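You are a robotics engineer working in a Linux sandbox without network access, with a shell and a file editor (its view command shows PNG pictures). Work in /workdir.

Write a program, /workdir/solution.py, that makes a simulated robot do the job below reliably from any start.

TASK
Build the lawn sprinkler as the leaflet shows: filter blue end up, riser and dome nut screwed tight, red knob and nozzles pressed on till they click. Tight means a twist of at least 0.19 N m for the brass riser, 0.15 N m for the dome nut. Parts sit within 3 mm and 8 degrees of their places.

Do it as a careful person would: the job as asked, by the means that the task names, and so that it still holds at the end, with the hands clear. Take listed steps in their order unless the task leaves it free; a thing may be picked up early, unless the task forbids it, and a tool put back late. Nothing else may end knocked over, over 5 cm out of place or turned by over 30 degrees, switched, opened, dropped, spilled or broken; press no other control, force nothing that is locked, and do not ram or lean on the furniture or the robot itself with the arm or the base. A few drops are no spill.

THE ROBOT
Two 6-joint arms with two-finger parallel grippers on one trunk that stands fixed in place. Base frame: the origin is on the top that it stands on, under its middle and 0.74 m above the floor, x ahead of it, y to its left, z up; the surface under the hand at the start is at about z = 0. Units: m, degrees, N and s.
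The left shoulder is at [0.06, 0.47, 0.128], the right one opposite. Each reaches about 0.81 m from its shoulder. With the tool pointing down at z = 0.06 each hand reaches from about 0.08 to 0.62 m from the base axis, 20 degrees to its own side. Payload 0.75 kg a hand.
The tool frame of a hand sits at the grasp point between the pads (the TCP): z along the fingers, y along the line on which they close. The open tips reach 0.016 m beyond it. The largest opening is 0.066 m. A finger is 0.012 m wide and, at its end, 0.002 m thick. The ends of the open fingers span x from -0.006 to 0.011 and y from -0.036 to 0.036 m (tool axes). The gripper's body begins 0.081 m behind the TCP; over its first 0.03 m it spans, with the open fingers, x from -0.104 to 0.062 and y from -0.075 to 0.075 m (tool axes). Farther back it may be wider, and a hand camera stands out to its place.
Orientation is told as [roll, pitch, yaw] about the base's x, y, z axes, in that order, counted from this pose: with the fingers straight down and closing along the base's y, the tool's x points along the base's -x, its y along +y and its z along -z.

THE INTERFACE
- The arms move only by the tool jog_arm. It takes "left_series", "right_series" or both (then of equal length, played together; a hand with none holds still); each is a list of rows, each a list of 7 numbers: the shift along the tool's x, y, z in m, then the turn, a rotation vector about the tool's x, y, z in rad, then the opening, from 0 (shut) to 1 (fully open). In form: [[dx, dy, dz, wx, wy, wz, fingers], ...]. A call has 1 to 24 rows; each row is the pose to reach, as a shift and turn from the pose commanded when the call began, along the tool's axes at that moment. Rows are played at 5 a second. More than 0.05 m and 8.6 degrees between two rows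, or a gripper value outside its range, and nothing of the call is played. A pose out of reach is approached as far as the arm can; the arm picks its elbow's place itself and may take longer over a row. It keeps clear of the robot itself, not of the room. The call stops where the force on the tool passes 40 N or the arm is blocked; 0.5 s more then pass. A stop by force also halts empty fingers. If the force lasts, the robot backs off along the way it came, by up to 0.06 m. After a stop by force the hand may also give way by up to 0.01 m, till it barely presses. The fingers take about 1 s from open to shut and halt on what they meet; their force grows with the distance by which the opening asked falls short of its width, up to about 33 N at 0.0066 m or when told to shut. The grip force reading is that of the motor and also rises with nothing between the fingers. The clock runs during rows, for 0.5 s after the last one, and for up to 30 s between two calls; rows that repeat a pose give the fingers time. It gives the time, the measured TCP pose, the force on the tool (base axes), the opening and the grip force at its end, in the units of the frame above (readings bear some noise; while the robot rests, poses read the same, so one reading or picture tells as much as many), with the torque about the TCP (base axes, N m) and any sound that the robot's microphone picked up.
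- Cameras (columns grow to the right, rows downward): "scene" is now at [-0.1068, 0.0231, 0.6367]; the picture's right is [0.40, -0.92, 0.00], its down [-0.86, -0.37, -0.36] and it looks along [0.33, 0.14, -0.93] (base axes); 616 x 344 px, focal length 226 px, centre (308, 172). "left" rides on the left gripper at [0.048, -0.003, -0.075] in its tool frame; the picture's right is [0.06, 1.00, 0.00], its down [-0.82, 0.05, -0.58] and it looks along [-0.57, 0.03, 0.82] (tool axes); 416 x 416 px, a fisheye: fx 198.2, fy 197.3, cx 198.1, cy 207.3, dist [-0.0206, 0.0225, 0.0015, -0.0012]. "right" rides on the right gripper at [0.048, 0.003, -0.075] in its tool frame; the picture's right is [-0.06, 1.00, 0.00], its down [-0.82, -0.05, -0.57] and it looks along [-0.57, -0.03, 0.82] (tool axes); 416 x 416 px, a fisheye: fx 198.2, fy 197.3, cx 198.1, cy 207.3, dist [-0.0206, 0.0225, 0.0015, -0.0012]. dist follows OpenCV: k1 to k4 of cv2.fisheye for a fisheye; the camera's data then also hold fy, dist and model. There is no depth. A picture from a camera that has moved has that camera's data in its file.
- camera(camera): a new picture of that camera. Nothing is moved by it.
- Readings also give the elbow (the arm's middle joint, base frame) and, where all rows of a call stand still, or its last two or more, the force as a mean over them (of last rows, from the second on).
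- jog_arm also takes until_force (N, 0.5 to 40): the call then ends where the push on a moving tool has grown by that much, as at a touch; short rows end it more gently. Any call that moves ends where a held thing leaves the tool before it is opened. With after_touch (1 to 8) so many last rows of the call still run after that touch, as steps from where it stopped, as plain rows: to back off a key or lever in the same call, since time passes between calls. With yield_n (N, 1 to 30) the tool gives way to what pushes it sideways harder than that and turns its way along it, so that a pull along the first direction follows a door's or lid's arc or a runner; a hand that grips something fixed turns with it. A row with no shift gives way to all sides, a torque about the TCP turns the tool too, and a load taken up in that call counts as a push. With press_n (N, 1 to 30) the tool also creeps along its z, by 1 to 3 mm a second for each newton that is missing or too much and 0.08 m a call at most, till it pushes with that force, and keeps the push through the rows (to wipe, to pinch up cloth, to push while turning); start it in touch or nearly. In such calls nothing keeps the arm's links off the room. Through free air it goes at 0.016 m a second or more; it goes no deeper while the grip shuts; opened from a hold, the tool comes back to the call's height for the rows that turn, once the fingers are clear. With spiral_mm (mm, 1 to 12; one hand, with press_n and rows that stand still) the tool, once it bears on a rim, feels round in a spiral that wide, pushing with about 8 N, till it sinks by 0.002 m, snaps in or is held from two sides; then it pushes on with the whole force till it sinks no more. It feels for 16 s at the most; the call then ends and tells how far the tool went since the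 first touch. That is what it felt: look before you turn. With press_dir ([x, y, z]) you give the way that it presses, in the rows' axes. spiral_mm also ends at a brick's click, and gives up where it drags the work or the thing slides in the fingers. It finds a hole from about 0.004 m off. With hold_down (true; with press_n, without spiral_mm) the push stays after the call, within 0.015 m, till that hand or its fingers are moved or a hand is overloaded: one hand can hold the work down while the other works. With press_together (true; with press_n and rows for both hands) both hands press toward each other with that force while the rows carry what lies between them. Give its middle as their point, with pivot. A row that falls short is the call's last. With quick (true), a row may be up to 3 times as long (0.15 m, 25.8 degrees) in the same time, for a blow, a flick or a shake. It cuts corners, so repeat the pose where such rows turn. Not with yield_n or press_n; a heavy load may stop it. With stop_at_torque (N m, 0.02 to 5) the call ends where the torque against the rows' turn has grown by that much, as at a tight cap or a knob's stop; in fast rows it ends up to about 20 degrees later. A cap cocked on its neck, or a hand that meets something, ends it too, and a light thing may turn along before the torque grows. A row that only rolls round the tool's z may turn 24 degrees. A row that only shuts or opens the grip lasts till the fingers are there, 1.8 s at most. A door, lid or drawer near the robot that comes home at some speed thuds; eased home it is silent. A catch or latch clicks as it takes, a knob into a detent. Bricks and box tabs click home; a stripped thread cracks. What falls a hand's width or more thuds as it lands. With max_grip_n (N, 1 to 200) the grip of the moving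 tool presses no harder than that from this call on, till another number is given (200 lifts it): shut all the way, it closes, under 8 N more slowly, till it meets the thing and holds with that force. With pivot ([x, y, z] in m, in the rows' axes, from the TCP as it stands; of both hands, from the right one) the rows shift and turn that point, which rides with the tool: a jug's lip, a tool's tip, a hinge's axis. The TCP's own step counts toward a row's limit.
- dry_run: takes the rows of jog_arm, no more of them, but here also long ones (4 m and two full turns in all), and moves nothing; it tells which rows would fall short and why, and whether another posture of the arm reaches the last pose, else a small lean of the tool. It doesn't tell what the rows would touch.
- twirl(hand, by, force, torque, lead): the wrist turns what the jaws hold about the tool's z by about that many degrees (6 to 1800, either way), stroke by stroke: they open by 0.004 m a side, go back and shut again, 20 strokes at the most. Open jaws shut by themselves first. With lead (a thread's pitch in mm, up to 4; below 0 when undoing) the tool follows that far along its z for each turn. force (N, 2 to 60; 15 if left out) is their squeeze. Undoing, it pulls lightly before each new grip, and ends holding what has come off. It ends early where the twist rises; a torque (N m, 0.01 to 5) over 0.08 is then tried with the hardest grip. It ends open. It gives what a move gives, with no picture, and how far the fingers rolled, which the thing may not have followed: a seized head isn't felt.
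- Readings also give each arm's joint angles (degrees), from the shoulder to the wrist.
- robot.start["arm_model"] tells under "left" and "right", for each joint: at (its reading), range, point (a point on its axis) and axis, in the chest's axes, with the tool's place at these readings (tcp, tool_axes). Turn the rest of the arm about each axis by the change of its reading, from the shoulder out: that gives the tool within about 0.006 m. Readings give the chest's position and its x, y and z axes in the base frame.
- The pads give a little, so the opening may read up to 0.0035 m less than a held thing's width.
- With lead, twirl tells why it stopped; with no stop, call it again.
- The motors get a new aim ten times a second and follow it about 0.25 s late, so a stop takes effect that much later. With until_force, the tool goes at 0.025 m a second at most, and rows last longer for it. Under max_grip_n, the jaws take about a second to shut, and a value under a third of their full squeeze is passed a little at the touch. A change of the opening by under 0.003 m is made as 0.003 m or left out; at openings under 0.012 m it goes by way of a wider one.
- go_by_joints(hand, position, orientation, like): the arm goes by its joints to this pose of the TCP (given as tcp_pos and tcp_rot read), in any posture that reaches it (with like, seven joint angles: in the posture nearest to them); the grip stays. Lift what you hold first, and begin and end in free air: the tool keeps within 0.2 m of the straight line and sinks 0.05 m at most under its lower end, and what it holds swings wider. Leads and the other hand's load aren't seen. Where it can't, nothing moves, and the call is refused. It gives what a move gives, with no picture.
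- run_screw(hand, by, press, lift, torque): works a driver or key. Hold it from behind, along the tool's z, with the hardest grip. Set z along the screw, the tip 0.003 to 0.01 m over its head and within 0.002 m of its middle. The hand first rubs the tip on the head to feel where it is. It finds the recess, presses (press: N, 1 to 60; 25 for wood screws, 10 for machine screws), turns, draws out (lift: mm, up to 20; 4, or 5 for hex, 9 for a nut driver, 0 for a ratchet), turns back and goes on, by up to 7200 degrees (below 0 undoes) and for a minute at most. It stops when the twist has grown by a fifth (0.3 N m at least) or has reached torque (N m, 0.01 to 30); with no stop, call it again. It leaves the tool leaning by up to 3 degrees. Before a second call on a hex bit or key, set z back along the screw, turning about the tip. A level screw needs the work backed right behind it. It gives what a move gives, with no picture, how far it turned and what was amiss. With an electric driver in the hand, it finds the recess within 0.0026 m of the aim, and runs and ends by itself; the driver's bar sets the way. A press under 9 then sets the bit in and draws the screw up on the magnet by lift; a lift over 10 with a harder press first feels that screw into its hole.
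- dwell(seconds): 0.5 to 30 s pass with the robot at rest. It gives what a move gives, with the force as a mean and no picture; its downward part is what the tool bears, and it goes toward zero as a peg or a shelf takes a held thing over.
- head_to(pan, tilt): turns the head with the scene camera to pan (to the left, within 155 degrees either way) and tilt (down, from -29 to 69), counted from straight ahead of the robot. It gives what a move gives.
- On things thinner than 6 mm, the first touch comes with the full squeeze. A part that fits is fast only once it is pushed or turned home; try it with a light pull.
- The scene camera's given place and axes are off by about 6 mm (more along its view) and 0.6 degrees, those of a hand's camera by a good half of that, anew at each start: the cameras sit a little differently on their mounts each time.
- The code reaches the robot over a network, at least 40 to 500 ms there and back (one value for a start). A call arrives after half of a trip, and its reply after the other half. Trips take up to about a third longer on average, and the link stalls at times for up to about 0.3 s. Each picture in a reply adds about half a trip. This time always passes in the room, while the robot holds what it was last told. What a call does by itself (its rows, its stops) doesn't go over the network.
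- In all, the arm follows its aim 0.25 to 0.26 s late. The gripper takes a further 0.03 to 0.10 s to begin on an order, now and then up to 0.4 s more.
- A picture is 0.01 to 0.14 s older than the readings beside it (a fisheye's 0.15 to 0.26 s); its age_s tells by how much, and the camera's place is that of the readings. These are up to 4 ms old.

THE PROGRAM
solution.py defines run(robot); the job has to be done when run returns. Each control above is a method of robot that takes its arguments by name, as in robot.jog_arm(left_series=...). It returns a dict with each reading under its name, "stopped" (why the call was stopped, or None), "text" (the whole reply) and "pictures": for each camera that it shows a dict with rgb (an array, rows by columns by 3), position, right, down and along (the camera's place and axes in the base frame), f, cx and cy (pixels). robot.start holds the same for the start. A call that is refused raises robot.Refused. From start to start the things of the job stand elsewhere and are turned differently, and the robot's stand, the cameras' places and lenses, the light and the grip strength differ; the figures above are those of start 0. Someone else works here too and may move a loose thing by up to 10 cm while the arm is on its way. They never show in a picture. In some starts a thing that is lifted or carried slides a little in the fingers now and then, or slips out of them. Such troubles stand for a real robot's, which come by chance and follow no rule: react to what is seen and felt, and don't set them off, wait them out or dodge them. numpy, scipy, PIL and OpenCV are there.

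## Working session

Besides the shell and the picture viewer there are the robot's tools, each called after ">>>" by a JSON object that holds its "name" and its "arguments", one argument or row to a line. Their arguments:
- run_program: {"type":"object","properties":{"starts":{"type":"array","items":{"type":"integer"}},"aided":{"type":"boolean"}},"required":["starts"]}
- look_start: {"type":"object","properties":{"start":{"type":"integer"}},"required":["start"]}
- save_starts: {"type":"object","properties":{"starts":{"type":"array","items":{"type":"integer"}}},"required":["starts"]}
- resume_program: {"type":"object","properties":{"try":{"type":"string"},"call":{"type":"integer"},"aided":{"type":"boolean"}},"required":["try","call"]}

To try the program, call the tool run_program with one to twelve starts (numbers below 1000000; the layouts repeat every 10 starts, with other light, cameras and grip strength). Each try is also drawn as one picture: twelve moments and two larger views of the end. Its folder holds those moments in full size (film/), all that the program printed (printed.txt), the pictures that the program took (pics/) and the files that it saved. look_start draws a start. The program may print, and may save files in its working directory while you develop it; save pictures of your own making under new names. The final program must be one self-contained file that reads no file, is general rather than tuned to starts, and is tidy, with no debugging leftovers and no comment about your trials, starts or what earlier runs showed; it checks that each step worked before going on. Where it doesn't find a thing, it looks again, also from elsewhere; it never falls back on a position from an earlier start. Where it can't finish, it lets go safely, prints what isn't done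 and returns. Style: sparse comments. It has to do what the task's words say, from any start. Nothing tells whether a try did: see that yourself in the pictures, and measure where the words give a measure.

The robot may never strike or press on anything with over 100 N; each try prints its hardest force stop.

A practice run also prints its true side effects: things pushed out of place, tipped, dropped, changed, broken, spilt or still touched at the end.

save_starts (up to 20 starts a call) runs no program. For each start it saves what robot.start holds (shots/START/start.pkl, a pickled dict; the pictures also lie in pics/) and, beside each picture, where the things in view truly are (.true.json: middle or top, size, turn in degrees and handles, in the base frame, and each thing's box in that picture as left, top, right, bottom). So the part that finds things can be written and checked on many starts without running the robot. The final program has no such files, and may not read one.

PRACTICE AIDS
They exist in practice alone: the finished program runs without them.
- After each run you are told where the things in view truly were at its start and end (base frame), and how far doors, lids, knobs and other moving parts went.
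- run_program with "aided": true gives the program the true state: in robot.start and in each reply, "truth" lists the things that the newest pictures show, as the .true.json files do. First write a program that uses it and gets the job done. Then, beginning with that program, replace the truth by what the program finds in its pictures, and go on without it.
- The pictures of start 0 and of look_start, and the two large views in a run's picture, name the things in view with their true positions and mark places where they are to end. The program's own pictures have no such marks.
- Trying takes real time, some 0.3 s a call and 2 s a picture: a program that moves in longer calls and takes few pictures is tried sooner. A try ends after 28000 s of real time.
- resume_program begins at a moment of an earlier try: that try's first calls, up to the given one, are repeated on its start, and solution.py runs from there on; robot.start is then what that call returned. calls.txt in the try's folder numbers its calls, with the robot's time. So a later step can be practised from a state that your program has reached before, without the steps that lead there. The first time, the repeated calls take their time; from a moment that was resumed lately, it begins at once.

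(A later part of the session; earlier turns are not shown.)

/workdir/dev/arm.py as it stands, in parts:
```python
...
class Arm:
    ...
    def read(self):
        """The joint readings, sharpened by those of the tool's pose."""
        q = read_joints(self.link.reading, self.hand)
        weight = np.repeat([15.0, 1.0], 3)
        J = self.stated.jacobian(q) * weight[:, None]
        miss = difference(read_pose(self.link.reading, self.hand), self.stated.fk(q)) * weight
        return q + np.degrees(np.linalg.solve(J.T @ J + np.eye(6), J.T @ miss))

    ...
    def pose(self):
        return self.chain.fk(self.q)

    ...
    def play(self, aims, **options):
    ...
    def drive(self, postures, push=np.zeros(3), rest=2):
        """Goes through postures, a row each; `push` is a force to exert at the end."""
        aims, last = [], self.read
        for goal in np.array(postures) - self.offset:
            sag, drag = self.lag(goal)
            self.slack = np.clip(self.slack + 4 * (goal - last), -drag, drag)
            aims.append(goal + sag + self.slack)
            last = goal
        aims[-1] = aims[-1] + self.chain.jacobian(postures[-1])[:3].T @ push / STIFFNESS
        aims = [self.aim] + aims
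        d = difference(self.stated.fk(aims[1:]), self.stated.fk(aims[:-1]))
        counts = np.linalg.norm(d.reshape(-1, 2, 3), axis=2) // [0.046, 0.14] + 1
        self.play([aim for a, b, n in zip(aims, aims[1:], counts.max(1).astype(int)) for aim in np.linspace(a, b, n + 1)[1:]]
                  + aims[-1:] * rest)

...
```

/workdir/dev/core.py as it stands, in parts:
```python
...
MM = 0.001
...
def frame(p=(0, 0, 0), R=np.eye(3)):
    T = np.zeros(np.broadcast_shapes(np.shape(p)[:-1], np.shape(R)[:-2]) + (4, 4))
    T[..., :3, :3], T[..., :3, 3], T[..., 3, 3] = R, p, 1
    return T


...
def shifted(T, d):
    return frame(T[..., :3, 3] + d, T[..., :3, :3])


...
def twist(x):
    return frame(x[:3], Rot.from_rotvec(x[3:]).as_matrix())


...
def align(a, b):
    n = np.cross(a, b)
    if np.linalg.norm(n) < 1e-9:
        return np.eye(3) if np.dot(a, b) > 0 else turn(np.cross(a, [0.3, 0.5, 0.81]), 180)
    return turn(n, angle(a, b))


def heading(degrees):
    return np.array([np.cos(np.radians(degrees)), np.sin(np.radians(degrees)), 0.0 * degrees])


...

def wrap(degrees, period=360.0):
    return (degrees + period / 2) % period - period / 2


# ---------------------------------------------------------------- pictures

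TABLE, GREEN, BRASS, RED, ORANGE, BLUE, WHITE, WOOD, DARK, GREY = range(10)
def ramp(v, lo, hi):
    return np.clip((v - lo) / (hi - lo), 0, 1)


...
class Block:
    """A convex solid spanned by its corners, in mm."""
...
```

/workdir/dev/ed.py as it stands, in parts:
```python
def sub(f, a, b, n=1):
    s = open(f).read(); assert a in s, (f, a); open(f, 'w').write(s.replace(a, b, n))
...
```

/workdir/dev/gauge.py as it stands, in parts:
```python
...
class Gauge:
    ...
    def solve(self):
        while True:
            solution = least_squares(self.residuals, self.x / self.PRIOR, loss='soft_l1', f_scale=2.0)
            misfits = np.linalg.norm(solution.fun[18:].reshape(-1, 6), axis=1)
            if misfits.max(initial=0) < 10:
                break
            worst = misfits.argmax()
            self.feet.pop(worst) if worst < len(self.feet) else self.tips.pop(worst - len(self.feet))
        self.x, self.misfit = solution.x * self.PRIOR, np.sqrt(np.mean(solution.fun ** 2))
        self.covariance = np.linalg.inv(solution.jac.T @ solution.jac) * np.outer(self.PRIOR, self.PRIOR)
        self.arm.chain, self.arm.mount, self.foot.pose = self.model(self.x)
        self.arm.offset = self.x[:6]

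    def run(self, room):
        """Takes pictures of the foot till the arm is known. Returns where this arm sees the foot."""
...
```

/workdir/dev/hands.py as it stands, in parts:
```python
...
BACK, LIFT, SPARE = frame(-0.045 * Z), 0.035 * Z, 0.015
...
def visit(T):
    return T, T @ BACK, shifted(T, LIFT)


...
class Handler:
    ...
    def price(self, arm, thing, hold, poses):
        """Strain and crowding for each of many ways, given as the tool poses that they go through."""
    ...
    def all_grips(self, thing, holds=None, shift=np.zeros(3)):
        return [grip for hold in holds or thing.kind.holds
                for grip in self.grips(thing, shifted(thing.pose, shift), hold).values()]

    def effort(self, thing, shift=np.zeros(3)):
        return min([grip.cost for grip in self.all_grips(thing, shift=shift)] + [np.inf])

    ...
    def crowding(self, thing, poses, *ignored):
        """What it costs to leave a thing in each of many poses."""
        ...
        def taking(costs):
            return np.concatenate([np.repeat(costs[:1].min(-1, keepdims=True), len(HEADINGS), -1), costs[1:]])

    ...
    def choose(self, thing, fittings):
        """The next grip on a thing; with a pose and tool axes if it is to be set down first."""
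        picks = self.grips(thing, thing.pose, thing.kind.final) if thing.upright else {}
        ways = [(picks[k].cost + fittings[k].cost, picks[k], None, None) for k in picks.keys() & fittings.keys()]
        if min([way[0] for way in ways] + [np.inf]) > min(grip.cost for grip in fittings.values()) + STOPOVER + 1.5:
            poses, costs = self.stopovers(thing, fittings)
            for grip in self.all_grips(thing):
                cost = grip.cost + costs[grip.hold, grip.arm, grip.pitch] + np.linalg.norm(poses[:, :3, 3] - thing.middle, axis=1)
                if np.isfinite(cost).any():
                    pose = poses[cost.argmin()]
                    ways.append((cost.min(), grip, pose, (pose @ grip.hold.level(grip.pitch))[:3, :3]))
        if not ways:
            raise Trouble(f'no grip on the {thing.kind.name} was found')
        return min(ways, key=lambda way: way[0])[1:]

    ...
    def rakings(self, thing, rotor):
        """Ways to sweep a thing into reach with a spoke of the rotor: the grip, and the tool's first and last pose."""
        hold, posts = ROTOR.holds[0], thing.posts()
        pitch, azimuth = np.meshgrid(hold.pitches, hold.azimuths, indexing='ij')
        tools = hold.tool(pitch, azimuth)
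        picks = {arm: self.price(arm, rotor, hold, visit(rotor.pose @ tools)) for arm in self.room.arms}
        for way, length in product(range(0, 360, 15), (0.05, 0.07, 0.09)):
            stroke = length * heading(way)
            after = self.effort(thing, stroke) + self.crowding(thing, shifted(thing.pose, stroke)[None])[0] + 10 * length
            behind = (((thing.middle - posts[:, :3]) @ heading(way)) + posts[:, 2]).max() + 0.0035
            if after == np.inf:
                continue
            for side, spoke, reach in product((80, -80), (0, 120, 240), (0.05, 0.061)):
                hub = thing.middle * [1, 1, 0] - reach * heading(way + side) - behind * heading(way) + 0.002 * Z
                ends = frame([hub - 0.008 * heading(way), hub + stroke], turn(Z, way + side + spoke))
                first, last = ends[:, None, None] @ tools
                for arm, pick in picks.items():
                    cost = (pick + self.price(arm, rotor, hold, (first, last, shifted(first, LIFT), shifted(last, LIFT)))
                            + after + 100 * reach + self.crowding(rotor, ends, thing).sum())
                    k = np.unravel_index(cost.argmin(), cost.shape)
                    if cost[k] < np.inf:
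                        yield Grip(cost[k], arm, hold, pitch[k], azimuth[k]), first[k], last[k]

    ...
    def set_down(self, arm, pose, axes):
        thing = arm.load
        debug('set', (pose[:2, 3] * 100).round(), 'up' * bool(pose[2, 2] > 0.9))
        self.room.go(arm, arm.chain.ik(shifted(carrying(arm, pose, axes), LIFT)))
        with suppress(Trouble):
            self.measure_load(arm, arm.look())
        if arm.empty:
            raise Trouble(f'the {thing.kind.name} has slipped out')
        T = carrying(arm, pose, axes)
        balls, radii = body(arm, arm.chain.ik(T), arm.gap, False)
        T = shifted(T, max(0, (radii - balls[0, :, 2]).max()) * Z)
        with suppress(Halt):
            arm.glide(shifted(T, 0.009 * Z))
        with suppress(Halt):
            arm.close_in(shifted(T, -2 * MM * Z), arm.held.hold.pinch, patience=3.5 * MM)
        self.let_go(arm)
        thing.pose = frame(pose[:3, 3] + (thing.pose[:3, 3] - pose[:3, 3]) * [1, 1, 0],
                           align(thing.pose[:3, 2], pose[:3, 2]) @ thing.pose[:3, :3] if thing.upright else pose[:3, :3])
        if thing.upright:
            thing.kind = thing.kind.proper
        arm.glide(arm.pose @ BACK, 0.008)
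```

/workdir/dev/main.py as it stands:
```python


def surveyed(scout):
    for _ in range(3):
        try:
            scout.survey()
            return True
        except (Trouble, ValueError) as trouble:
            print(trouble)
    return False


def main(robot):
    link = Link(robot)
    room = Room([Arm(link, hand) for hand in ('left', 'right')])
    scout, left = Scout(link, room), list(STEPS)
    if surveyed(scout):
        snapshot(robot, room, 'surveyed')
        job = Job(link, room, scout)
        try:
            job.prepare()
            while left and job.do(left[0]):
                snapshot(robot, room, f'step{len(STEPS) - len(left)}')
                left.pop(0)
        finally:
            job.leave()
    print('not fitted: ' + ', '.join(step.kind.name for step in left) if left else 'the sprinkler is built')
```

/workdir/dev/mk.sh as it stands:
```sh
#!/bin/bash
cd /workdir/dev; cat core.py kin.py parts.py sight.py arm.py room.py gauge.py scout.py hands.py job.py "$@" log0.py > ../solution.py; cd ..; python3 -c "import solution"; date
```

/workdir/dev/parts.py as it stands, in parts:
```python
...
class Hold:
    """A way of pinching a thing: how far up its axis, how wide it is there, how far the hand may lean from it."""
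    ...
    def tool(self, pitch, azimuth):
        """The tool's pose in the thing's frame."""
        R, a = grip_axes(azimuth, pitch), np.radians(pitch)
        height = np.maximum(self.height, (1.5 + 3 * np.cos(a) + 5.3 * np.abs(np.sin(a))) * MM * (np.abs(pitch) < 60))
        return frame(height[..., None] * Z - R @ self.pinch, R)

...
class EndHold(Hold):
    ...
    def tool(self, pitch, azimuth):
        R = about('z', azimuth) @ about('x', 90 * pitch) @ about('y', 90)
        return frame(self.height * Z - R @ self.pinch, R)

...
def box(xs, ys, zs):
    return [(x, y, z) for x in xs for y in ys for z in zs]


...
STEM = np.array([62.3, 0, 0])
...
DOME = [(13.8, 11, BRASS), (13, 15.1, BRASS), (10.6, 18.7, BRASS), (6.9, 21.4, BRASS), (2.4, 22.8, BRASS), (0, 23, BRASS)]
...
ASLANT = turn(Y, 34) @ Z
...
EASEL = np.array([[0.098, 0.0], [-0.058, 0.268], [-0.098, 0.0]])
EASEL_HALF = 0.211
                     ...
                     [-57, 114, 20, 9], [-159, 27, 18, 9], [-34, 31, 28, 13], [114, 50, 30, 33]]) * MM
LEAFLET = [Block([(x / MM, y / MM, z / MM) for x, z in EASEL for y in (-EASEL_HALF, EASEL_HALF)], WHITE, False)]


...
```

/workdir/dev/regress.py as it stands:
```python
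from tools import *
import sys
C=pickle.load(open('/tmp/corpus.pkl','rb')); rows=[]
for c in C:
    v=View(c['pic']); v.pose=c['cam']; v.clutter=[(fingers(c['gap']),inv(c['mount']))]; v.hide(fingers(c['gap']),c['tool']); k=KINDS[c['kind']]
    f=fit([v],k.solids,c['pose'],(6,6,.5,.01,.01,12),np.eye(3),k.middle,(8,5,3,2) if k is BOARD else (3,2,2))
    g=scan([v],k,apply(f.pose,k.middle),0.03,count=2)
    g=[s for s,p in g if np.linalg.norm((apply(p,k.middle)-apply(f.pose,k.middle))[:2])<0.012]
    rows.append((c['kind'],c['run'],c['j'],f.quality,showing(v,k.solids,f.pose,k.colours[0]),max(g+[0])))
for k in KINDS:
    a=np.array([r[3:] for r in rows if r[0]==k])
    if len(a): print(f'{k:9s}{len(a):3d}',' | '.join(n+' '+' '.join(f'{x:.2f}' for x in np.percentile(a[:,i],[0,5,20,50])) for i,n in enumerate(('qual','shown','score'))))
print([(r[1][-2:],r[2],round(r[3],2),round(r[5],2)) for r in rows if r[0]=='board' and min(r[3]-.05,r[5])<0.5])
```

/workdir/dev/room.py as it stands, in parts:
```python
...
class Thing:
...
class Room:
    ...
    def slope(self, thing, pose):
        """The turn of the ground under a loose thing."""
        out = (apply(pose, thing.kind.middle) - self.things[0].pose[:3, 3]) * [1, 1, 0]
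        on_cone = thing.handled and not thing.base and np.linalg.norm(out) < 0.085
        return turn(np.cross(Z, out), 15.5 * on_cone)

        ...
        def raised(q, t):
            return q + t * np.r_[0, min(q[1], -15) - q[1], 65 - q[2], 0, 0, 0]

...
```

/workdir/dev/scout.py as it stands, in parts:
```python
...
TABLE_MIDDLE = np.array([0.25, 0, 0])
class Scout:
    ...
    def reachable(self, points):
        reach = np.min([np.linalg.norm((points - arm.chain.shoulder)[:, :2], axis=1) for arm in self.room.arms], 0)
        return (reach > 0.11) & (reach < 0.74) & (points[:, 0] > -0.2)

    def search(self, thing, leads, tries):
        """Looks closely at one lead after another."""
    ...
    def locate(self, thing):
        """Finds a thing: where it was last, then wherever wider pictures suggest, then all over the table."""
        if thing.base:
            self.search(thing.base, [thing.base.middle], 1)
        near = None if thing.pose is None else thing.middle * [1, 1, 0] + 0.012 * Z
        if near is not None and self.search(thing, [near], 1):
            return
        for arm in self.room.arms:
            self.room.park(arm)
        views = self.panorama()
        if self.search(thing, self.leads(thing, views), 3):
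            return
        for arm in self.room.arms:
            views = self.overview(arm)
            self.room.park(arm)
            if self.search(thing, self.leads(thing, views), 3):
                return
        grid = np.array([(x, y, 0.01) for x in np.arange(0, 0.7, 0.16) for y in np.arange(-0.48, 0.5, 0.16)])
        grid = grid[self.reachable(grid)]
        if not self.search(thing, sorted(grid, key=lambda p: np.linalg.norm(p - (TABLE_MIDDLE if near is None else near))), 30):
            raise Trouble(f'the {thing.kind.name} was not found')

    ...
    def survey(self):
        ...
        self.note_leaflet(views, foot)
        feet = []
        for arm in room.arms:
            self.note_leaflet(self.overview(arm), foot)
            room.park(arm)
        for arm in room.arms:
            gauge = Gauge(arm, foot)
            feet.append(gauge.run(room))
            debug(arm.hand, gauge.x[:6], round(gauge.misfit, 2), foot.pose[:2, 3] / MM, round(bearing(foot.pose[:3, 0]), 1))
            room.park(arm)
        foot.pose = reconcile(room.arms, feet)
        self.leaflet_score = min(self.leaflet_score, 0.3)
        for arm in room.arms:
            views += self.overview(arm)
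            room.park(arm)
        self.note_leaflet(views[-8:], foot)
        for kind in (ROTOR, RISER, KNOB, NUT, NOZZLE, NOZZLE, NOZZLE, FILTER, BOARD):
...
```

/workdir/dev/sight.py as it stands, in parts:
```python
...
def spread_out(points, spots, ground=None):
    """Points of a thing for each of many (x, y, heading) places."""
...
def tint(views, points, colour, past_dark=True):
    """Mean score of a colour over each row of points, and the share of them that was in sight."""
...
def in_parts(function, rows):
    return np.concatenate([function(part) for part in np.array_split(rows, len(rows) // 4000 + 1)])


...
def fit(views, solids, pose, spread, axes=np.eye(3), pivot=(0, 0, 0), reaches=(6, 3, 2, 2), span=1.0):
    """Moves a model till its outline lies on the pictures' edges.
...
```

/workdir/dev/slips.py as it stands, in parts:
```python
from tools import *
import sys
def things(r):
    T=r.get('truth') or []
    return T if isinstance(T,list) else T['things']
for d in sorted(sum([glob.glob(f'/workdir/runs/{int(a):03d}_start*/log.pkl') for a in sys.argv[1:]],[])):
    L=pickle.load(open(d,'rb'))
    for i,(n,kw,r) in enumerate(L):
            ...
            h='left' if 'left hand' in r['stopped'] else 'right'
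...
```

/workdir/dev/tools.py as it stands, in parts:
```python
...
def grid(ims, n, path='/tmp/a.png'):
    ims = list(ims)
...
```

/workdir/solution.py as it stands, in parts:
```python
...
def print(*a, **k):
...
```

```bash
cd /workdir/dev; cat job.py
```

```text
# ---------------------------------------------------------------- the job

# Heights are in mm in the frame of a part's base: of its `seat`, of the `mouth` that it has to find and of where it has
# surely `entered`. What lies within `span` of the mouth shows where that is.
# A screwed part draws itself down by `travel`, and is turned till the twist reads `torque`.
Step = namedtuple('Step', 'kind base seat mouth entered span finish travel torque', defaults=(0, 0))
STEPS = [Step(KNOB, FOOT, STEM + 36 * Z, 44, 40, 12, 'press'),
         Step(FILTER, FOOT, 22 * Z, 45.5, 38, 14, 'lay'),
         Step(RISER, FOOT, 34 * Z, 45.5, 42.5, 18, 'screw', 5.3, 0.36),
         Step(BUSH, RISER, 60 * Z, 113, 98, 25, 'lay'),
         Step(ROTOR, RISER, 68 * Z, 113, 98, 25, 'lay'),
         Step(BUSH, ROTOR, 28 * Z, 45, 35, 30, 'lay'),
         Step(NUT, RISER, 105.5 * Z, 113, 117, 12, 'screw', 7, 0.29)] + [
    Step(NOZZLE, ROTOR, barb + 23.8 * Z, 31.6, None, 16, 'slip_on') for barb in BARBS]
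FOOT_RIM = np.array([85 * heading(a) for a in range(0, 360, 15)] + [(x, y, 0) for x in (100, 127) for y in (-12, 12)]) * MM
LEAD = 1.35 * MM
TRIALS = np.array([(0, 0, 0), (0, 0, 0), (0, 1, 0), (0, -1, 0), (1.2, 0, 0), (-1.2, 0, 0)]) * MM


class Job:
    def __init__(self, link, room, scout):
        self.link, self.room, self.scout = link, room, scout
        self.hands, self.foot = Handler(link, room, scout), room.things[0]
        self.dragged = np.zeros(3)

    def base(self, step):
        return next(t for t in self.room.things if t.kind is step.base)

    def built(self):
        return [t for t in self.room.things if t is self.foot or t.fitted]

    def seat(self, step):
        return frame(apply(self.base(step).pose, step.seat * MM))

    def approach(self, step, T):
        """Tool poses: at the seat, over it, and a little aside, where the camera sees past the held part."""
        over = shifted(T, (step.mouth - step.seat[2] + (20 if step.kind is RISER else 10)) * MM * Z)
        return T, over, shifted(over, 0.002 * Z - unit(T[..., :3, 0] * [1, 1, 0]) * (step.kind.final.width / 2 + 0.011))

    def better_place(self):
        """A place near its first one where the foot should stand for the screwed parts to be within reach."""
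        home = self.foot.pose[:3, 3] - self.dragged
        ways = np.array([self.dragged] + [r * heading(a) for r in (0.015, 0.03, 0.04, 0.07, 0.1) for a in range(0, 360, 20)])
        places, far = home + ways, np.linalg.norm(ways, axis=1)
        rim = places[:, None] + apply(frame(R=self.foot.pose[:3, :3]), FOOT_RIM)
        cost = 10 * far + 10 * (far > 0.047)
        cost[1:] += np.where(self.room.distance(rim[1:], self.built()).min(1) > 0.008, 0.4, np.inf)
        near = places[:, None, None] + 0.005 * heading(np.arange(0, 360, 90)).T[:, None]
        for step, height in ((STEPS[2], 34), (STEPS[6], 138)):
            hold = step.kind.final
            poses = self.approach(step, frame(near + height * MM * Z) @ hold.tool(0.0, HEADINGS))
            prices = np.min([self.hands.price(arm, self.foot, hold, poses).min(2) for arm in self.room.arms], 0)
            cost += np.minimum(prices, 6).mean(1) + 20 * (np.isinf(prices).sum(1) > 2)
        return places[cost.argmin()] if cost.argmin() else None

    def assembly(self, view):
        """The picture, and the solids of the foot and of what it carries, in the foot's frame."""
        things, solids = self.built(), []
        for thing in things:
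            for solid in map(copy, thing.kind.solids):
                solid.T = inv(self.foot.pose) @ thing.pose @ solid.T
                solids.append(solid)
        return self.scout.singling_out(things, view), solids

    def sight_rotor(self, view):
        """Notes how far the rotor has spun."""
        rotor = self.base(STEPS[-1])
        things = [rotor] + [t for t in self.room.things if t.base is rotor and t.kind is NOZZLE and t.fitted]
        view = self.scout.singling_out(things, view)

        def merit(T):
            return sum(showing(view, t.kind.solids[t is rotor:], T @ t.pose, t.kind.colours[0]) for t in things)

        spins = [rotor.pose @ frame(R=turn(Z, a)) @ inv(rotor.pose) for a in sorted(range(-180, 180, 4), key=abs)]
        merits = np.array([merit(T) for T in spins])
        pose = spins[np.argmax(merits > merits.max() - 0.1)] @ rotor.pose
        found = fit([view], ROTOR.solids, pose, (1, 1, 0.7, 0.3, 0.3, 5))
        self.link.robot.note(tag='foot', kind='rotor', quality=found.quality, count=found.count, pose=found.pose, was=rotor.pose)
        self.room.move(rotor, frame(rotor.pose[:3, 3], turn(Z, bearing(found.pose[:3, 0]))))

    def sight_seat(self, step, view):
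        """Brings the sprinkler's pose up to date, and returns that of a seat as a close picture shows it."""
        found = fit([self.scout.singling_out([self.foot], view)], FOOT.solids, self.foot.pose, (6, 6, 0.7, 0.3, 0.3, 10), reaches=(12, 8, 5, 3, 2))
        self.link.robot.note(tag='foot', quality=found.quality, count=found.count, pose=found.pose, was=self.foot.pose)
        if found.quality < 0.5:
            raise Trouble('the foot is not where it was')
        self.room.move(self.foot, place_of([*found.pose[:2, 3], bearing(found.pose[:3, 0])]))
        if self.base(STEPS[-1]).fitted:
            self.sight_rotor(view)
        view, solids = self.assembly(view)
        mouth = apply(inv(self.foot.pose) @ self.base(step).pose, np.r_[step.seat[:2], step.mouth] * MM)
        pose = fit([view], solids, self.foot.pose, (2, 2, 0.7, 0.5, 0.5, 2), reaches=(3, 2, 2)).pose
        found = fit([view], solids, pose, (1.5, 1.5, 0.5, 0.1, 0.1, 0.1), pivot=mouth, reaches=(4, 3, 2, 2), span=step.span * MM)
        self.link.robot.note(tag='mark', quality=found.quality, count=found.count, pose=found.pose @ frame(mouth), was=self.foot.pose @ frame(mouth), kind=step.kind.name, whole=pose @ frame(mouth))
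        pose = found.pose if found.quality > 0.5 and found.count > 12 else pose
        return frame(apply(pose, mouth) - (step.mouth - step.seat[2]) * MM * Z)

    def fittings(self, step, thing):
        return self.hands.grips(thing, self.seat(step), step.kind.final, partial(self.approach, step), 4)

    def present(self, step, thing):
        """Holds a part beside its seat. Returns the arm and the tool's axes for fitting it."""
        fittings = self.fittings(step, thing)
        if not fittings:
            raise Trouble(f'no hand can fit the {step.kind.name}')
        grip = self.hands.fetch(thing, fittings)
        arm, axes = grip.arm, grip_axes(grip.azimuth, grip.pitch)
        self.room.go(arm, arm.chain.ik(self.approach(step, carrying(arm, self.seat(step), axes))[2]), 0.015)
        return arm, axes

    def lower(self, step, arm, axes, trial):
        """Sights the seat and brings the part down on it, off by `trial` outward and sideways. Returns the seat's place."""
        view = arm.look()
        self.hands.measure_load(arm, view)
        if angle(axes @ arm.grasp[:3, 2], Z) > ASKEW:
            raise Trouble(f'the {step.kind.name} sits askew in the fingers')
        seat, tip = self.sight_seat(step, view), arm.grasp[:3, 3]
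        outward = self.base(step).pose[:3, :3] @ turn(Z, bearing(step.seat))
        seat = shifted(seat, outward @ (trial - 2.6 * MM * X * (step.kind is NOZZLE)))
        T = frame(seat[:3, 3] - axes @ tip, axes) if step.finish == 'screw' else carrying(arm, seat, axes)
        gate = shifted(self.approach(step, T)[1], -0.007 * Z)
        for _ in range(3):
            arm.glide(shifted(gate, 0.013 * Z), 0.008)
            arm.close_in(gate, tip, patience=0.008)
            if np.linalg.norm((arm.end - seat[:3, 3])[:2]) < 0.7 * MM:
                break
        debug('gate', ((arm.end - seat[:3, 3]) / MM).round(1)[:2])
        self.hands.check_grip(arm)
        left = arm.close_in(T, tip)
        debug('left', ((arm.end - seat[:3, 3]) / MM).round(1))
        if step.finish == 'screw' and left < 1.5 * MM:
            raise Trouble(f'the {step.kind.name} met no thread')
        return seat[:3, 3]

    def lay(self, step, arm, seat):
        """Feels for the hole if the part is caught on the rim. Like each step's `finish`, tells whether it went on."""
        def height():
            return (arm.end - seat)[2] / MM + step.seat[2]

        if height() > min(step.entered, step.mouth - 3):
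            arm.feel(8)
            debug('felt', ((arm.end - seat) / MM).round(1))
        arm.push(0)
        self.hands.check_grip(arm)
        return height() < step.entered

    def drive_home(self, arm, going):
        """Pushes harder and harder till the part clicks, as long as `going` holds for the force."""
        for force in (9, 13, 17, 21, 25, 30):
            if not self.link.clicks:
                arm.push(force)
                debug(force, round(arm.end[2] / MM, 1), self.link.clicks)
                if not going(force):
                    break
        arm.push(0)
        return self.link.clicks > 0

    def press(self, step, arm, seat):
        return self.lay(step, arm, seat) and self.drive_home(arm, lambda force: True)

    def slip_on(self, step, arm, seat):
        """Slides a nozzle outward over its barb till it catches, and presses it on.

        The rotor rocks and spins freely, so a barb that is met squarely is knocked aside."""
        def outward():
            return (arm.end - self.foot.pose[:3, 3]) * [1, 1, 0]

        def gone():
            return np.array([np.linalg.norm(outward()), -arm.end[2]]) / MM - start

        def going(force):
            out, down = gone()
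            return abs(out - trail[-1]) < 2.5 and (force - 7) / 5 < down < 12

        start = 0
        arm.push(5)
        start, trail = gone(), [0, 0]
        for _ in range(22):
            arm.nudge((unit(outward()) - np.clip(-0.6 * gone()[1], 0.1, 0.6) * Z) * MM)
            trail.append(gone()[0])
            debug(f'{gone()[0]:.1f},{gone()[1]:.1f}')
            if trail[-1] > 7.5:
                break
            if trail[-1] > 1.8 and trail[-1] - trail[-3] < 0.35:
                if self.drive_home(arm, going) or gone()[1] > 3:
                    break
                arm.push(5)
                trail += [0, 0]
        return self.link.clicks > 0

    def sweep(self, arm, spare=SPARE):
        """How far the hand is free to roll back and on."""
        rolls = np.arange(-330, 331, 5.0)
        Q = arm.q + rolls[:, None] * arm.chain.sense * np.eye(6)[5]
        barred = rolls[(np.abs(Q[:, 5]) > 158) | (self.room.clearance(arm, Q, arm.gap + spare, arm.load) < 0.002)]
        return min(0, barred[barred < 0].max(initial=-330) + 5), max(0, barred[barred > 0].min(initial=330) - 5)

    def screw(self, step, arm, seat):
        if not self.lay(step, arm, seat):
            return False
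        hold, arm.load.base = step.kind.final, self.base(step)
        end = np.r_[arm.end[:2], seat[2] + step.travel * MM]
        for stroke in range(24):
            force, start = 4 if stroke % 8 > 1 else 8, arm.read[5]
            arm.push(force)
            try:
                arm.roll(self.sweep(arm)[1], 8, stop_at_torque=0.12)
            except Halt:
                if self.tighten(step, arm):
                    return True
            self.hands.check_grip(arm, 3 * MM)
            end[2] = max(seat[2], end[2] - LEAD * abs(arm.read[5] - start) / 360)
            debug('r', int(abs(arm.read[5] - start)), round((arm.end - seat)[2] / MM, 1))
            arm.push(0)
            arm.grip(hold.width + 2 * SPARE - 0.004)
            arm.roll(-60 * (-self.sweep(arm, 0.003)[0] // 60), 16, 2)
            arm.centre(end + hold.height * Z, hold.pinch, (1, 1, 1))
            arm.grip(0)
            arm.grasp = inv(hold.tool(0.0, hold.azimuths[0]))
            self.hands.check_grip(arm, 3 * MM)
        raise Trouble(f'the {step.kind.name} does not get tight')

    def tighten(self, step, arm):
        """Turns on by a few degrees at a time, holding the foot down. Tells whether the part is tight.

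        It is also once the fingers keep slipping at a twist well over the one asked for."""
        arm.push(15)
        twists = [0.0] * 8
        while len(twists) < 33 and self.sweep(arm)[1] >= 5:
            arm.roll(np.clip(12 * (step.torque - arm.torque), 1, 4), 4, 3)
            debug(f'{arm.read[5]:.0f}:{arm.torque:.2f}')
            twists.append(arm.torque)
            if arm.torque > step.torque or min(twists[-8:]) > 0.75 * step.torque:
                arm.push(0)
                return True
        return False

    def inspect(self, step, thing):
        """Looks from the side how far over its seat a part sits; infinite if it is not there."""
        view = self.scout.peer(apply(self.seat(step), step.kind.middle), steepness=0.6)
        seat = frame(self.sight_seat(step, view)[:3, 3], turn(Z, bearing(thing.pose[:3, 0])))
        view, best, rise = self.scout.singling_out([thing], view), 0.25, np.inf
        for height in np.arange(0, step.mouth - step.seat[2] + 4, 4) * MM:
            found = fit([view], step.kind.solids, shifted(seat, height * Z), (0.7, 0.7, 3, 1, 1, 10), reaches=(4, 3, 2, 2))
            merit = found.quality * showing(view, step.kind.solids, found.pose, step.kind.colours[0])
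            self.link.robot.note(tag='mark', quality=found.quality, count=found.count, pose=found.pose, was=seat, kind='confirm ' + step.kind.name, shown=merit)
            if merit > best:
                best, rise = merit + 0.1, (found.pose - seat)[2, 3]
                thing.pose = frame(self.seat(step)[:3, 3] + rise * Z, turn(Z, bearing(found.pose[:3, 0])))
        thing.base = self.base(step) if rise < np.inf else None
        debug('rise', round(rise / MM, 1), round(best - 0.1, 2))
        return rise

    def put_on(self, step, thing):
        """Works a part home, and returns the arm that still holds it."""
        finish = getattr(self, step.finish)
        if thing.part_of(self.foot):
            grip = self.hands.easiest(thing, step.kind.final)
            self.hands.take(thing, grip)
            self.link.clicks = 0
            if finish(step, grip.arm, np.r_[thing.pose[:2, 3], self.seat(step)[2, 3]]):
                return grip.arm
            thing.base = None
        else:
            arm, axes = self.present(step, thing)
            for trial in TRIALS:
                self.link.clicks = 0
                if finish(step, arm, self.lower(step, arm, axes, trial)):
                    thing.base = self.base(step)
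                    return arm
                for T in self.approach(step, carrying(arm, self.seat(step), axes))[1:]:
                    arm.glide(T, 0.008)
        raise Trouble(f'the {step.kind.name} does not go on')

    def fit_part(self, step, thing):
        if step.kind is NOZZLE and not thing.base:
            self.spin_rotor(step, thing)
        arm = self.put_on(step, thing)
        self.hands.withdraw(arm)
        show(arm, step.kind.name.split()[-1], 'foot')
        if step.finish in ('lay', 'screw') and self.inspect(step, thing) > 3.5 * MM:
            raise Trouble(f'the {step.kind.name} is not home')
        thing.pose, thing.fitted = frame(self.seat(step)[:3, 3], turn(Z, bearing(thing.pose[:3, 0]))), True

    def recover(self, thing, step):
        """Frees the hands and finds out afresh where the sprinkler and a part are."""
        for arm in self.room.arms:
            self.hands.withdraw(arm)
        self.scout.locate(self.foot)
        for arm in self.room.arms:
            if arm.load:
                self.hands.put_away(arm)
        for other in self.room.things[1:]:
            if other in self.hands.tried and other is not thing and not other.fitted:
                self.scout.locate(other)
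        near = step and np.linalg.norm(thing.middle[:2] - self.seat(step)[:2, 3]) < 0.025
        if thing is not self.foot and not (near and self.inspect(step, thing) < np.inf):
            self.scout.locate(thing)

    def persist(self, action, thing, step=None, attempts=4):
        """Tries an action till it works, and tells whether it did."""
        for attempt in range(attempts):
            self.hands.doubt = 0.4 * max(0, attempt - 1)
            try:
                if attempt:
                    self.recover(thing, step)
                self.hands.tried.clear()
                action()
                return True
            except (Trouble, ValueError) as trouble:
                print(trouble)
        return False

    def place_foot(self):
        for _ in range(3):
            place = self.better_place()
            if place is None:
                return
            debug('drag', (place - self.foot.pose[:3, 3])[:2] / MM, self.dragged[:2] / MM)
            grip = self.hands.easiest(self.foot, FOOT.final)
            self.hands.take(self.foot, grip)
            start = self.foot.pose[:3, 3]
            try:
                grip.arm.glide(shifted(grip.arm.pose, place - start), 0.005)
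                grip.arm.centre(place, grip.arm.grasp[:3, 3])
                grip.arm.push(0)
            finally:
                self.hands.withdraw(grip.arm)
                self.scout.locate(self.foot)
                self.dragged = self.dragged + self.foot.pose[:3, 3] - start

    def bring_out(self, thing):
        """Moves a part that would be hemmed in or out of reach by the time that its turn comes."""
        self.hands.draw_near(thing)
        with self.room.as_if_built():
            hemmed = self.hands.effort(thing)
        if hemmed < self.hands.effort(thing) + 1.5:
            return
        grip = self.hands.easiest(thing)
        self.hands.pick(thing, grip)
        with self.room.as_if_built():
            self.hands.put_away(grip.arm)

    def spin_rotor(self, step, nozzle):
        """Turns the rotor by its hub as long as a barb is hard to get at."""
        rotor, spins = self.base(step), np.arange(-180, 180, 30)
        for _ in range(4):
            pose, costs = rotor.pose, 4.0 * (spins != 0) + np.abs(spins) / 90
            for k, spin in enumerate(spins):
                self.room.move(rotor, pose @ frame(R=turn(Z, -spin)))
                costs[k] += min([grip.cost for grip in self.fittings(step, nozzle).values()] + [99])
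            self.room.move(rotor, pose)
            debug('spin', np.round(costs).astype(int))
            if not spins[costs.argmin()]:
                return
            grip = self.hands.easiest(rotor, HUB)
            self.hands.take(rotor, grip)
            spin = np.clip(spins[costs.argmin()], *self.sweep(grip.arm))
            grip.arm.roll(spin, 5, 3)
            self.room.move(rotor, rotor.pose @ frame(R=turn(Z, -spin)))
            self.hands.withdraw(grip.arm)
            self.sight_seat(step, grip.arm.look())

    def prepare(self):
        self.persist(self.place_foot, self.foot)
        for thing in self.room.things:
            if thing.kind in (NUT, NOZZLE):
                self.persist(partial(self.bring_out, thing), thing)

    def do(self, step):
        if step.base is FOOT:
            self.persist(self.place_foot, self.foot)
        loose = [t for t in self.room.things if t.kind.proper is step.kind and not t.fitted]
        thing = min(loose, key=self.hands.effort)
        self.persist(partial(self.fit_part, step, thing), thing, step, 8)
        print(f'the {step.kind.name} is in place' if thing.fitted else f'the {step.kind.name} could not be fitted')
        return thing.fitted

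    def leave(self):
        """Sets down what is still held and takes the hands away."""
        for arm in self.room.arms:
            with suppress(Trouble):
                self.hands.withdraw(arm)
                if arm.load:
                    self.hands.put_away(arm)
            with suppress(Trouble):
                self.room.park(arm)
```

```bash
cd /workdir/dev; cat > final.sh <<'EOF'
#!/bin/bash
cd /workdir/dev
cat head.py core.py kin.py parts.py sight.py arm.py room.py gauge.py scout.py hands.py job.py main.py \
 | grep -v -E '^\s*(debug\(|show\(|snapshot\(|self\.link\.robot\.note\()' | sed 's/^def main(robot):/def run(robot):/' > ../solution.py
cd ..; python3 -c "import solution"; wc solution.py; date
EOF
chmod +x final.sh
cat > head.py <<'EOF'
"""Builds the lawn sprinkler.

Both arms are first calibrated on pictures of the foot. Each part is then found by fitting a model of it to the
pictures, picked up, turned over if need be, fitted in the leaflet's order and checked by sight, click or twist.
"""
EOF
./final.sh; cd ..; awk 'length > 120 {print NR": "$0}' solution.py
cat > dev/lint.py <<'EOF'
import ast, re, collections, sys
src = open('/workdir/solution.py').read(); tree = ast.parse(src)
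words = collections.Counter(re.findall(r'[A-Za-z_][A-Za-z_0-9]*', re.sub(r'(?s)""".*?"""|#[^\n]*', '', src)))
print('once:', [w for w, n in words.items() if n == 1 and any(
    (isinstance(x, (ast.FunctionDef, ast.ClassDef)) and x.name == w) or (isinstance(x, ast.Name) and x.id == w and isinstance(x.ctx, ast.Store))
    or (isinstance(x, ast.Attribute) and x.attr == w and isinstance(x.ctx, ast.Store)) or (isinstance(x, ast.alias) and (x.asname or x.name) == w) for x in ast.walk(tree))])
for f in ast.walk(tree):
    if isinstance(f, ast.FunctionDef):
        st = {x.id for x in ast.walk(f) if isinstance(x, ast.Name) and isinstance(x.ctx, ast.Store)} | {a.arg for a in f.args.args}
        ld = {x.id for x in ast.walk(f) if isinstance(x, ast.Name) and isinstance(x.ctx, ast.Load)}
        un = st - ld - {'_', 'self'}
        if un: print(f.name, un)
stores = {x.attr for x in ast.walk(tree) if isinstance(x, ast.Attribute) and isinstance(x.ctx, ast.Store)}
loads = {x.attr for x in ast.walk(tree) if isinstance(x, ast.Attribute) and isinstance(x.ctx, ast.Load)}
print('attrs', stores - loads)
EOF
python3 dev/lint.py
```

```text
  2182  13263 107315 solution.py
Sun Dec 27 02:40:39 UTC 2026
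140:         s[..., WOOD] = ramp(sat, 0.07, 0.18) * ramp(0.5 * ramp(top, 215, 255) - sat, -0.7, -0.45) * ramp(hue, 15, 30) * ramp(-hue, -80, -62)
152:         s[..., GREY] = np.maximum(ramp(np.abs(odd.mean(2) + 0.06), 0.14, 0.36), ramp(odd[..., 2] - odd[..., 0], 0.05, 0.2))
319:     keep = ((colour[0] != colour[1]) & ~np.isin(colour, (TABLE, GREY)).all(0) & (np.abs(depth.min(0) - far) < 0.025 * far)
557:     Lathe([(11, 10, GREEN), (11, 34.4, GREEN), (2.9, 34.4, GREEN), (2.9, 39, BRASS), (2.9, 44, BRASS), (0, 44, BRASS)], STEM)],
563:             (RED,), [UPRIGHT, (lying(15, 8), 360)], [(0, 0, 8, 15, 8)], [Hold(7.5, 30, 25), Hold(7.5, 30, 140), EndHold(16)], cell=4)
591: DOME = [(13.8, 11, BRASS), (13, 15.1, BRASS), (10.6, 18.7, BRASS), (6.9, 21.4, BRASS), (2.4, 22.8, BRASS), (0, 23, BRASS)]
599:     'dome nut', [Lathe([(0, 0, DARK), (3.6, 0, BRASS), (14, 0, BRASS), (14, 11, BRASS)] + DOME[1:], 13.6 * Z - 7 * ASLANT, ASLANT)],
689:         hint = in_parts(lambda part: tint(views, spread_out(stance.core, part, ground), stance.marks[0][0], False)[0], spots)
784:     px = np.stack(np.meshgrid(*[np.arange(a, b, max(0.5, (b - a) / 120)) for a, b in zip(low, high)]), -1).reshape(-1, 2)
919:         self.play([aim for a, b, n in zip(aims, aims[1:], counts.max(1).astype(int)) for aim in np.linspace(a, b, n + 1)[1:]]
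1051:         return np.column_stack([p[:, :2], np.hypot(bulk[:, 3], bulk[:, 4] * s), p[:, 2] + bulk[:, 4] * c + bulk[:, 3] * s])
1170:         plans = [[start, goal]] + [[start, raised(start, t), raised(goal, t), goal] for t in (0.08, 0.16, 0.3, 0.5, 0.75, 1)]
1395:                 if score > kind.faint and found.quality > 0.5 and found.count > 12 and score * found.quality ** 2 > best:
1403:             found = fit([view], kind.solids, thing.pose, (6, 6, 0.5, 0.01, 0.01, 12), self.room.slope(thing, thing.pose),
1455:         if not self.search(thing, sorted(grid, key=lambda p: np.linalg.norm(p - (TABLE_MIDDLE if near is None else near))), 30):
1551:             cost[ok] += np.where(room > -0.003, 0.004 / np.clip(room, 0.003, 0.015) + np.maximum(3 - room / MM, 0), np.inf)
1606:             onward[:1] = np.minimum(onward[:1], taking(self.price(grip.arm, thing, kind.final, visit(T[None]))) + grip.cost)
1621:                 cost = grip.cost + costs[grip.hold, grip.arm, grip.pitch] + np.linalg.norm(poses[:, :3, 3] - thing.middle, axis=1)
1648:             after = self.effort(thing, stroke) + self.crowding(thing, shifted(thing.pose, stroke)[None])[0] + 10 * length
1657:                     cost = (pick + self.price(arm, rotor, hold, (first, last, shifted(first, LIFT), shifted(last, LIFT)))
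1728:         found = fit([view], thing.kind.solids, tool @ arm.grasp, (across, 0.4, along, 0.7, tilt, 3), tool[:3, :3], pivot, (9, 6, 3, 2, 2))
1729:         near = fit([view], thing.kind.solids, tool @ arm.grasp, (1, 0.4, 0.8, 0.7, 1.5, 3), tool[:3, :3], pivot, (4, 3, 2, 2))
1780:                            align(thing.pose[:3, 2], pose[:3, 2]) @ thing.pose[:3, :3] if thing.upright else pose[:3, :3])
1800: FOOT_RIM = np.array([85 * heading(a) for a in range(0, 360, 15)] + [(x, y, 0) for x in (100, 127) for y in (-12, 12)]) * MM
1828:         ways = np.array([self.dragged] + [r * heading(a) for r in (0.015, 0.03, 0.04, 0.07, 0.1) for a in range(0, 360, 20)])
1867:         found = fit([self.scout.singling_out([self.foot], view)], FOOT.solids, self.foot.pose, (6, 6, 0.7, 0.3, 0.3, 10), reaches=(12, 8, 5, 3, 2))
1876:         found = fit([view], solids, pose, (1.5, 1.5, 0.5, 0.1, 0.1, 0.1), pivot=mouth, reaches=(4, 3, 2, 2), span=step.span * MM)
1894:         """Sights the seat and brings the part down on it, off by `trial` outward and sideways. Returns the seat's place."""
2019:             found = fit([view], step.kind.solids, shifted(seat, height * Z), (0.7, 0.7, 3, 1, 1, 10), reaches=(4, 3, 2, 2))
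once: ['wrap', 'LEAFLET', 'misfit']
contour {'o'}
slip_on {'seat', 'step'}
attrs {'misfit'}
```

```bash
cd /workdir/dev; cp -r /workdir/dev/*.py /tmp/ 2>/dev/null; mkdir -p bak10; cp core.py kin.py parts.py sight.py arm.py room.py gauge.py scout.py hands.py job.py main.py bak10/; cat ed.py; cat > /tmp/e.py <<'EOF'
from ed import sub
sub('core.py', """        s[..., WOOD] = ramp(sat, 0.07, 0.18) * ramp(0.5 * ramp(top, 215, 255) - sat, -0.7, -0.45) * ramp(hue, 15, 30) * ramp(-hue, -80, -62)
""", """        s[..., WOOD] = (ramp(sat, 0.07, 0.18) * ramp(0.5 * ramp(top, 215, 255) - sat, -0.7, -0.45)
                        * ramp(hue, 15, 30) * ramp(-hue, -80, -62))
""")
sub('core.py', """ramp(np.abs(odd.mean(2) + 0.06), 0.14, 0.36), ramp(odd""", """ramp(np.abs(odd.mean(2) + 0.06), 0.14, 0.36),
                                  ramp(odd""")
sub('core.py', """.all(0) & (np.abs(depth.min(0) - far) < 0.025 * far)
            & (owner""", """.all(0)
            & (np.abs(depth.min(0) - far) < 0.025 * far) & (owner""")
sub('core.py', """

def wrap(degrees, period=360.0):
    return (degrees + period / 2) % period - period / 2
""", "")
sub('parts.py', """(2.9, 44, BRASS), (0, 44, BRASS)], STEM)],""", """(2.9, 44, BRASS),
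           (0, 44, BRASS)], STEM)],""")
sub('parts.py', """[(0, 0, 8, 15, 8)], [Hold(7.5, 30, 25)""", """[(0, 0, 8, 15, 8)],
            [Hold(7.5, 30, 25)""")
sub('parts.py', """(2.4, 22.8, BRASS), (0, 23, BRASS)]""", """(2.4, 22.8, BRASS),
        (0, 23, BRASS)]""")
sub('parts.py', """ + DOME[1:], 13.6 * Z - 7 * ASLANT, ASLANT)],""", """ + DOME[1:],
                       13.6 * Z - 7 * ASLANT, ASLANT)],""")
sub('parts.py', """LEAFLET = [Block([(x / MM, y / MM, z / MM) for x, z in EASEL for y in (-EASEL_HALF, EASEL_HALF)], WHITE, False)]
""", "")
sub('sight.py', """        hint = in_parts(lambda part: tint(views, spread_out(stance.core, part, ground), stance.marks[0][0], False)[0], spots)
""", """        colour = stance.marks[0][0]
        hint = in_parts(lambda part: tint(views, spread_out(stance.core, part, ground), colour, False)[0], spots)
""")
sub('sight.py', """    px = np.stack(np.meshgrid(*[np.arange(a, b, max(0.5, (b - a) / 120)) for a, b in zip(low, high)]), -1).reshape(-1, 2)
""", """    lines = [np.arange(a, b, max(0.5, (b - a) / 120)) for a, b in zip(low, high)]
    px = np.stack(np.meshgrid(*lines), -1).reshape(-1, 2)
""")
sub('arm.py', """        counts = np.linalg.norm(d.reshape(-1, 2, 3), axis=2) // [0.046, 0.14] + 1
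        self.play([aim for a, b, n in zip(aims, aims[1:], counts.max(1).astype(int)) for aim in np.linspace(a, b, n + 1)[1:]]
""", """        counts = (np.linalg.norm(d.reshape(-1, 2, 3), axis=2) // [0.046, 0.14] + 1).max(1).astype(int)
        self.play([aim for a, b, n in zip(aims, aims[1:], counts) for aim in np.linspace(a, b, n + 1)[1:]]
""")
sub('room.py', """        return np.column_stack([p[:, :2], np.hypot(bulk[:, 3], bulk[:, 4] * s), p[:, 2] + bulk[:, 4] * c + bulk[:, 3] * s])
""", """        radius, half = bulk[:, 3], bulk[:, 4]
        return np.column_stack([p[:, :2], np.hypot(radius, half * s), p[:, 2] + half * c + radius * s])
""")
sub('room.py', """        plans = [[start, goal]] + [[start, raised(start, t), raised(goal, t), goal] for t in (0.08, 0.16, 0.3, 0.5, 0.75, 1)]
""", """        plans = [[start, goal]]
        plans += [[start, raised(start, t), raised(goal, t), goal] for t in (0.08, 0.16, 0.3, 0.5, 0.75, 1)]
""")
sub('gauge.py', """        self.x, self.misfit = solution.x * self.PRIOR, np.sqrt(np.mean(solution.fun ** 2))
""", """        self.x = solution.x * self.PRIOR
""")
sub('scout.py', """gauge.x[:6], round(gauge.misfit, 2), foot""", """gauge.x[:6], foot""")
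sub('scout.py', """                if score > kind.faint and found.quality > 0.5 and found.count > 12 and score * found.quality ** 2 > best:
                    best, chosen = score * found.quality ** 2, Thing(kind, found.pose)
""", """                merit = score * found.quality ** 2
                if score > kind.faint and found.quality > 0.5 and found.count > 12 and merit > best:
                    best, chosen = merit, Thing(kind, found.pose)
""")
sub('scout.py', """(6, 6, 0.5, 0.01, 0.01, 12), self.room.slope(thing, thing.pose),
                        kind.middle, reaches)""", """(6, 6, 0.5, 0.01, 0.01, 12),
                        self.room.slope(thing, thing.pose), kind.middle, reaches)""")
sub('scout.py', """        grid = grid[self.reachable(grid)]
        if not self.search(thing, sorted(grid, key=lambda p: np.linalg.norm(p - (TABLE_MIDDLE if near is None else near))), 30):
""", """        grid, near = grid[self.reachable(grid)], TABLE_MIDDLE if near is None else near
        if not self.search(thing, sorted(grid, key=lambda p: np.linalg.norm(p - near)), 30):
""")
sub('hands.py', """            cost[ok] += np.where(room > -0.003, 0.004 / np.clip(room, 0.003, 0.015) + np.maximum(3 - room / MM, 0), np.inf)
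""", """            tightness = 0.004 / np.clip(room, 0.003, 0.015) + np.maximum(3 - room / MM, 0)
            cost[ok] += np.where(room > -0.003, tightness, np.inf)
""")
sub('hands.py', """            onward[:1] = np.minimum(onward[:1], taking(self.price(grip.arm, thing, kind.final, visit(T[None]))) + grip.cost)
""", """            cost = self.price(grip.arm, thing, kind.final, visit(T[None]))
            onward[:1] = np.minimum(onward[:1], taking(cost) + grip.cost)
""")
sub('hands.py', """            for grip in self.all_grips(thing):
                cost = grip.cost + costs[grip.hold, grip.arm, grip.pitch] + np.linalg.norm(poses[:, :3, 3] - thing.middle, axis=1)
""", """            far = np.linalg.norm(poses[:, :3, 3] - thing.middle, axis=1)
            for grip in self.all_grips(thing):
                cost = grip.cost + costs[grip.hold, grip.arm, grip.pitch] + far
""")
sub('hands.py', """            after = self.effort(thing, stroke) + self.crowding(thing, shifted(thing.pose, stroke)[None])[0] + 10 * length
""", """            after = (self.effort(thing, stroke) + self.crowding(thing, shifted(thing.pose, stroke)[None])[0]
                     + 10 * length)
""")
sub('hands.py', """                first, last = ends[:, None, None] @ tools
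                for arm, pick in picks.items():
                    cost = (pick + self.price(arm, rotor, hold, (first, last, shifted(first, LIFT), shifted(last, LIFT)))
                            + after + 100 * reach + self.crowding(rotor, ends, thing).sum())
""", """                first, last = ends[:, None, None] @ tools
                way_poses = first, last, shifted(first, LIFT), shifted(last, LIFT)
                for arm, pick in picks.items():
                    cost = (pick + self.price(arm, rotor, hold, way_poses)
                            + after + 100 * reach + self.crowding(rotor, ends, thing).sum())
""".replace('way_poses', 'poses'))
sub('hands.py', """        found = fit([view], thing.kind.solids, tool @ arm.grasp, (across, 0.4, along, 0.7, tilt, 3), tool[:3, :3], pivot, (9, 6, 3, 2, 2))
        near = fit([view], thing.kind.solids, tool @ arm.grasp, (1, 0.4, 0.8, 0.7, 1.5, 3), tool[:3, :3], pivot, (4, 3, 2, 2))
""", """        measure = partial(fit, [view], thing.kind.solids, tool @ arm.grasp, axes=tool[:3, :3], pivot=pivot)
        found = measure((across, 0.4, along, 0.7, tilt, 3), reaches=(9, 6, 3, 2, 2))
        near = measure((1, 0.4, 0.8, 0.7, 1.5, 3), reaches=(4, 3, 2, 2))
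""")
sub('hands.py', """        thing.pose = frame(pose[:3, 3] + (thing.pose[:3, 3] - pose[:3, 3]) * [1, 1, 0],
                           align(thing.pose[:3, 2], pose[:3, 2]) @ thing.pose[:3, :3] if thing.upright else pose[:3, :3])
""", """        R = align(thing.pose[:3, 2], pose[:3, 2]) @ thing.pose[:3, :3] if thing.upright else pose[:3, :3]
        thing.pose = frame(pose[:3, 3] + (thing.pose[:3, 3] - pose[:3, 3]) * [1, 1, 0], R)
""")
sub('job.py', """FOOT_RIM = np.array([85 * heading(a) for a in range(0, 360, 15)] + [(x, y, 0) for x in (100, 127) for y in (-12, 12)]) * MM
""", """FOOT_RIM = np.array([85 * heading(a) for a in range(0, 360, 15)] + box((100, 127), (-12, 12), (0,))) * MM
""")
sub('job.py', """        ways = np.array([self.dragged] + [r * heading(a) for r in (0.015, 0.03, 0.04, 0.07, 0.1) for a in range(0, 360, 20)])
""", """        ways = np.array([self.dragged]
                        + [r * heading(a) for r in (0.015, 0.03, 0.04, 0.07, 0.1) for a in range(0, 360, 20)])
""")
sub('job.py', """FOOT.solids, self.foot.pose, (6, 6, 0.7, 0.3, 0.3, 10), reaches=(12, 8, 5, 3, 2))""", """FOOT.solids, self.foot.pose,
                    (6, 6, 0.7, 0.3, 0.3, 10), reaches=(12, 8, 5, 3, 2))""")
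sub('job.py', """pivot=mouth, reaches=(4, 3, 2, 2), span=step.span * MM)""", """pivot=mouth, reaches=(4, 3, 2, 2),
                    span=step.span * MM)""")
sub('job.py', '''"""Sights the seat and brings the part down on it, off by `trial` outward and sideways. Returns the seat's place."""''',
 '''"""Sights the seat, brings the part down on it, off by `trial` outward and sideways, and returns that place."""''')
sub('job.py', """(0.7, 0.7, 3, 1, 1, 10), reaches=(4, 3, 2, 2))""", """(0.7, 0.7, 3, 1, 1, 10),
                        reaches=(4, 3, 2, 2))""")
EOF
export PYTHONPATH=$PYTHONPATH:.; python3 /tmp/e.py; ./final.sh; awk 'length > 120 {print NR": "$0}' ../solution.py; python3 lint.py; grep -n "wrap\|LEAFLET\b" tools.py replay.py regress.py plan.py notes2.py trace.py slips.py | head
```

```text
def sub(f, a, b, n=1):
    s = open(f).read(); assert a in s, (f, a); open(f, 'w').write(s.replace(a, b, n))
def between(f, a, b, new):
    """replaces from the start of a up to the start of b"""
    s = open(f).read(); i = s.index(a); j = s.index(b, i + 1) if b else len(s); open(f, 'w').write(s[:i] + new + s[j:])
  2198  13233 107462 solution.py
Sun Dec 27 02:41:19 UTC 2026
once: []
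contour {'o'}
slip_on {'seat', 'step'}
attrs set()
```

```bash
cd /workdir/dev; ./mk.sh main.py; cat sum.sh; cat dbg.sh; df -h /workdir | tail -1; du -sh /workdir/runs
```

```text
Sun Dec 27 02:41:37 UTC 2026
#!/bin/bash
# usage: sum.sh run -> troubles and key numbers for each start
for d in /workdir/runs/$(printf %03d $1)_start*; do s=${d##*start}; echo "== $s: $(./dbg.sh $1 $s 5000 | grep -v 'is in place' | grep -oE '(the|no) [a-zA-Z_ :,()0-9-]+ ?\[[0-9]+\]$' | cut -c1-110 | tr '\n' ';' | cut -c1-${2:-900})"; done
#!/bin/bash
# usage: dbg.sh run start [width]
sed -E 's/\([0-9, .-]+\) ?//g; s/ +/ /g; s/; / /g' /workdir/runs/$(printf %03d $1)_start$2/debug.txt | cut -c1-${3:-1200}
/dev/vda        252G  9.1G   73G  12% /
5.9G	/workdir/runs
```

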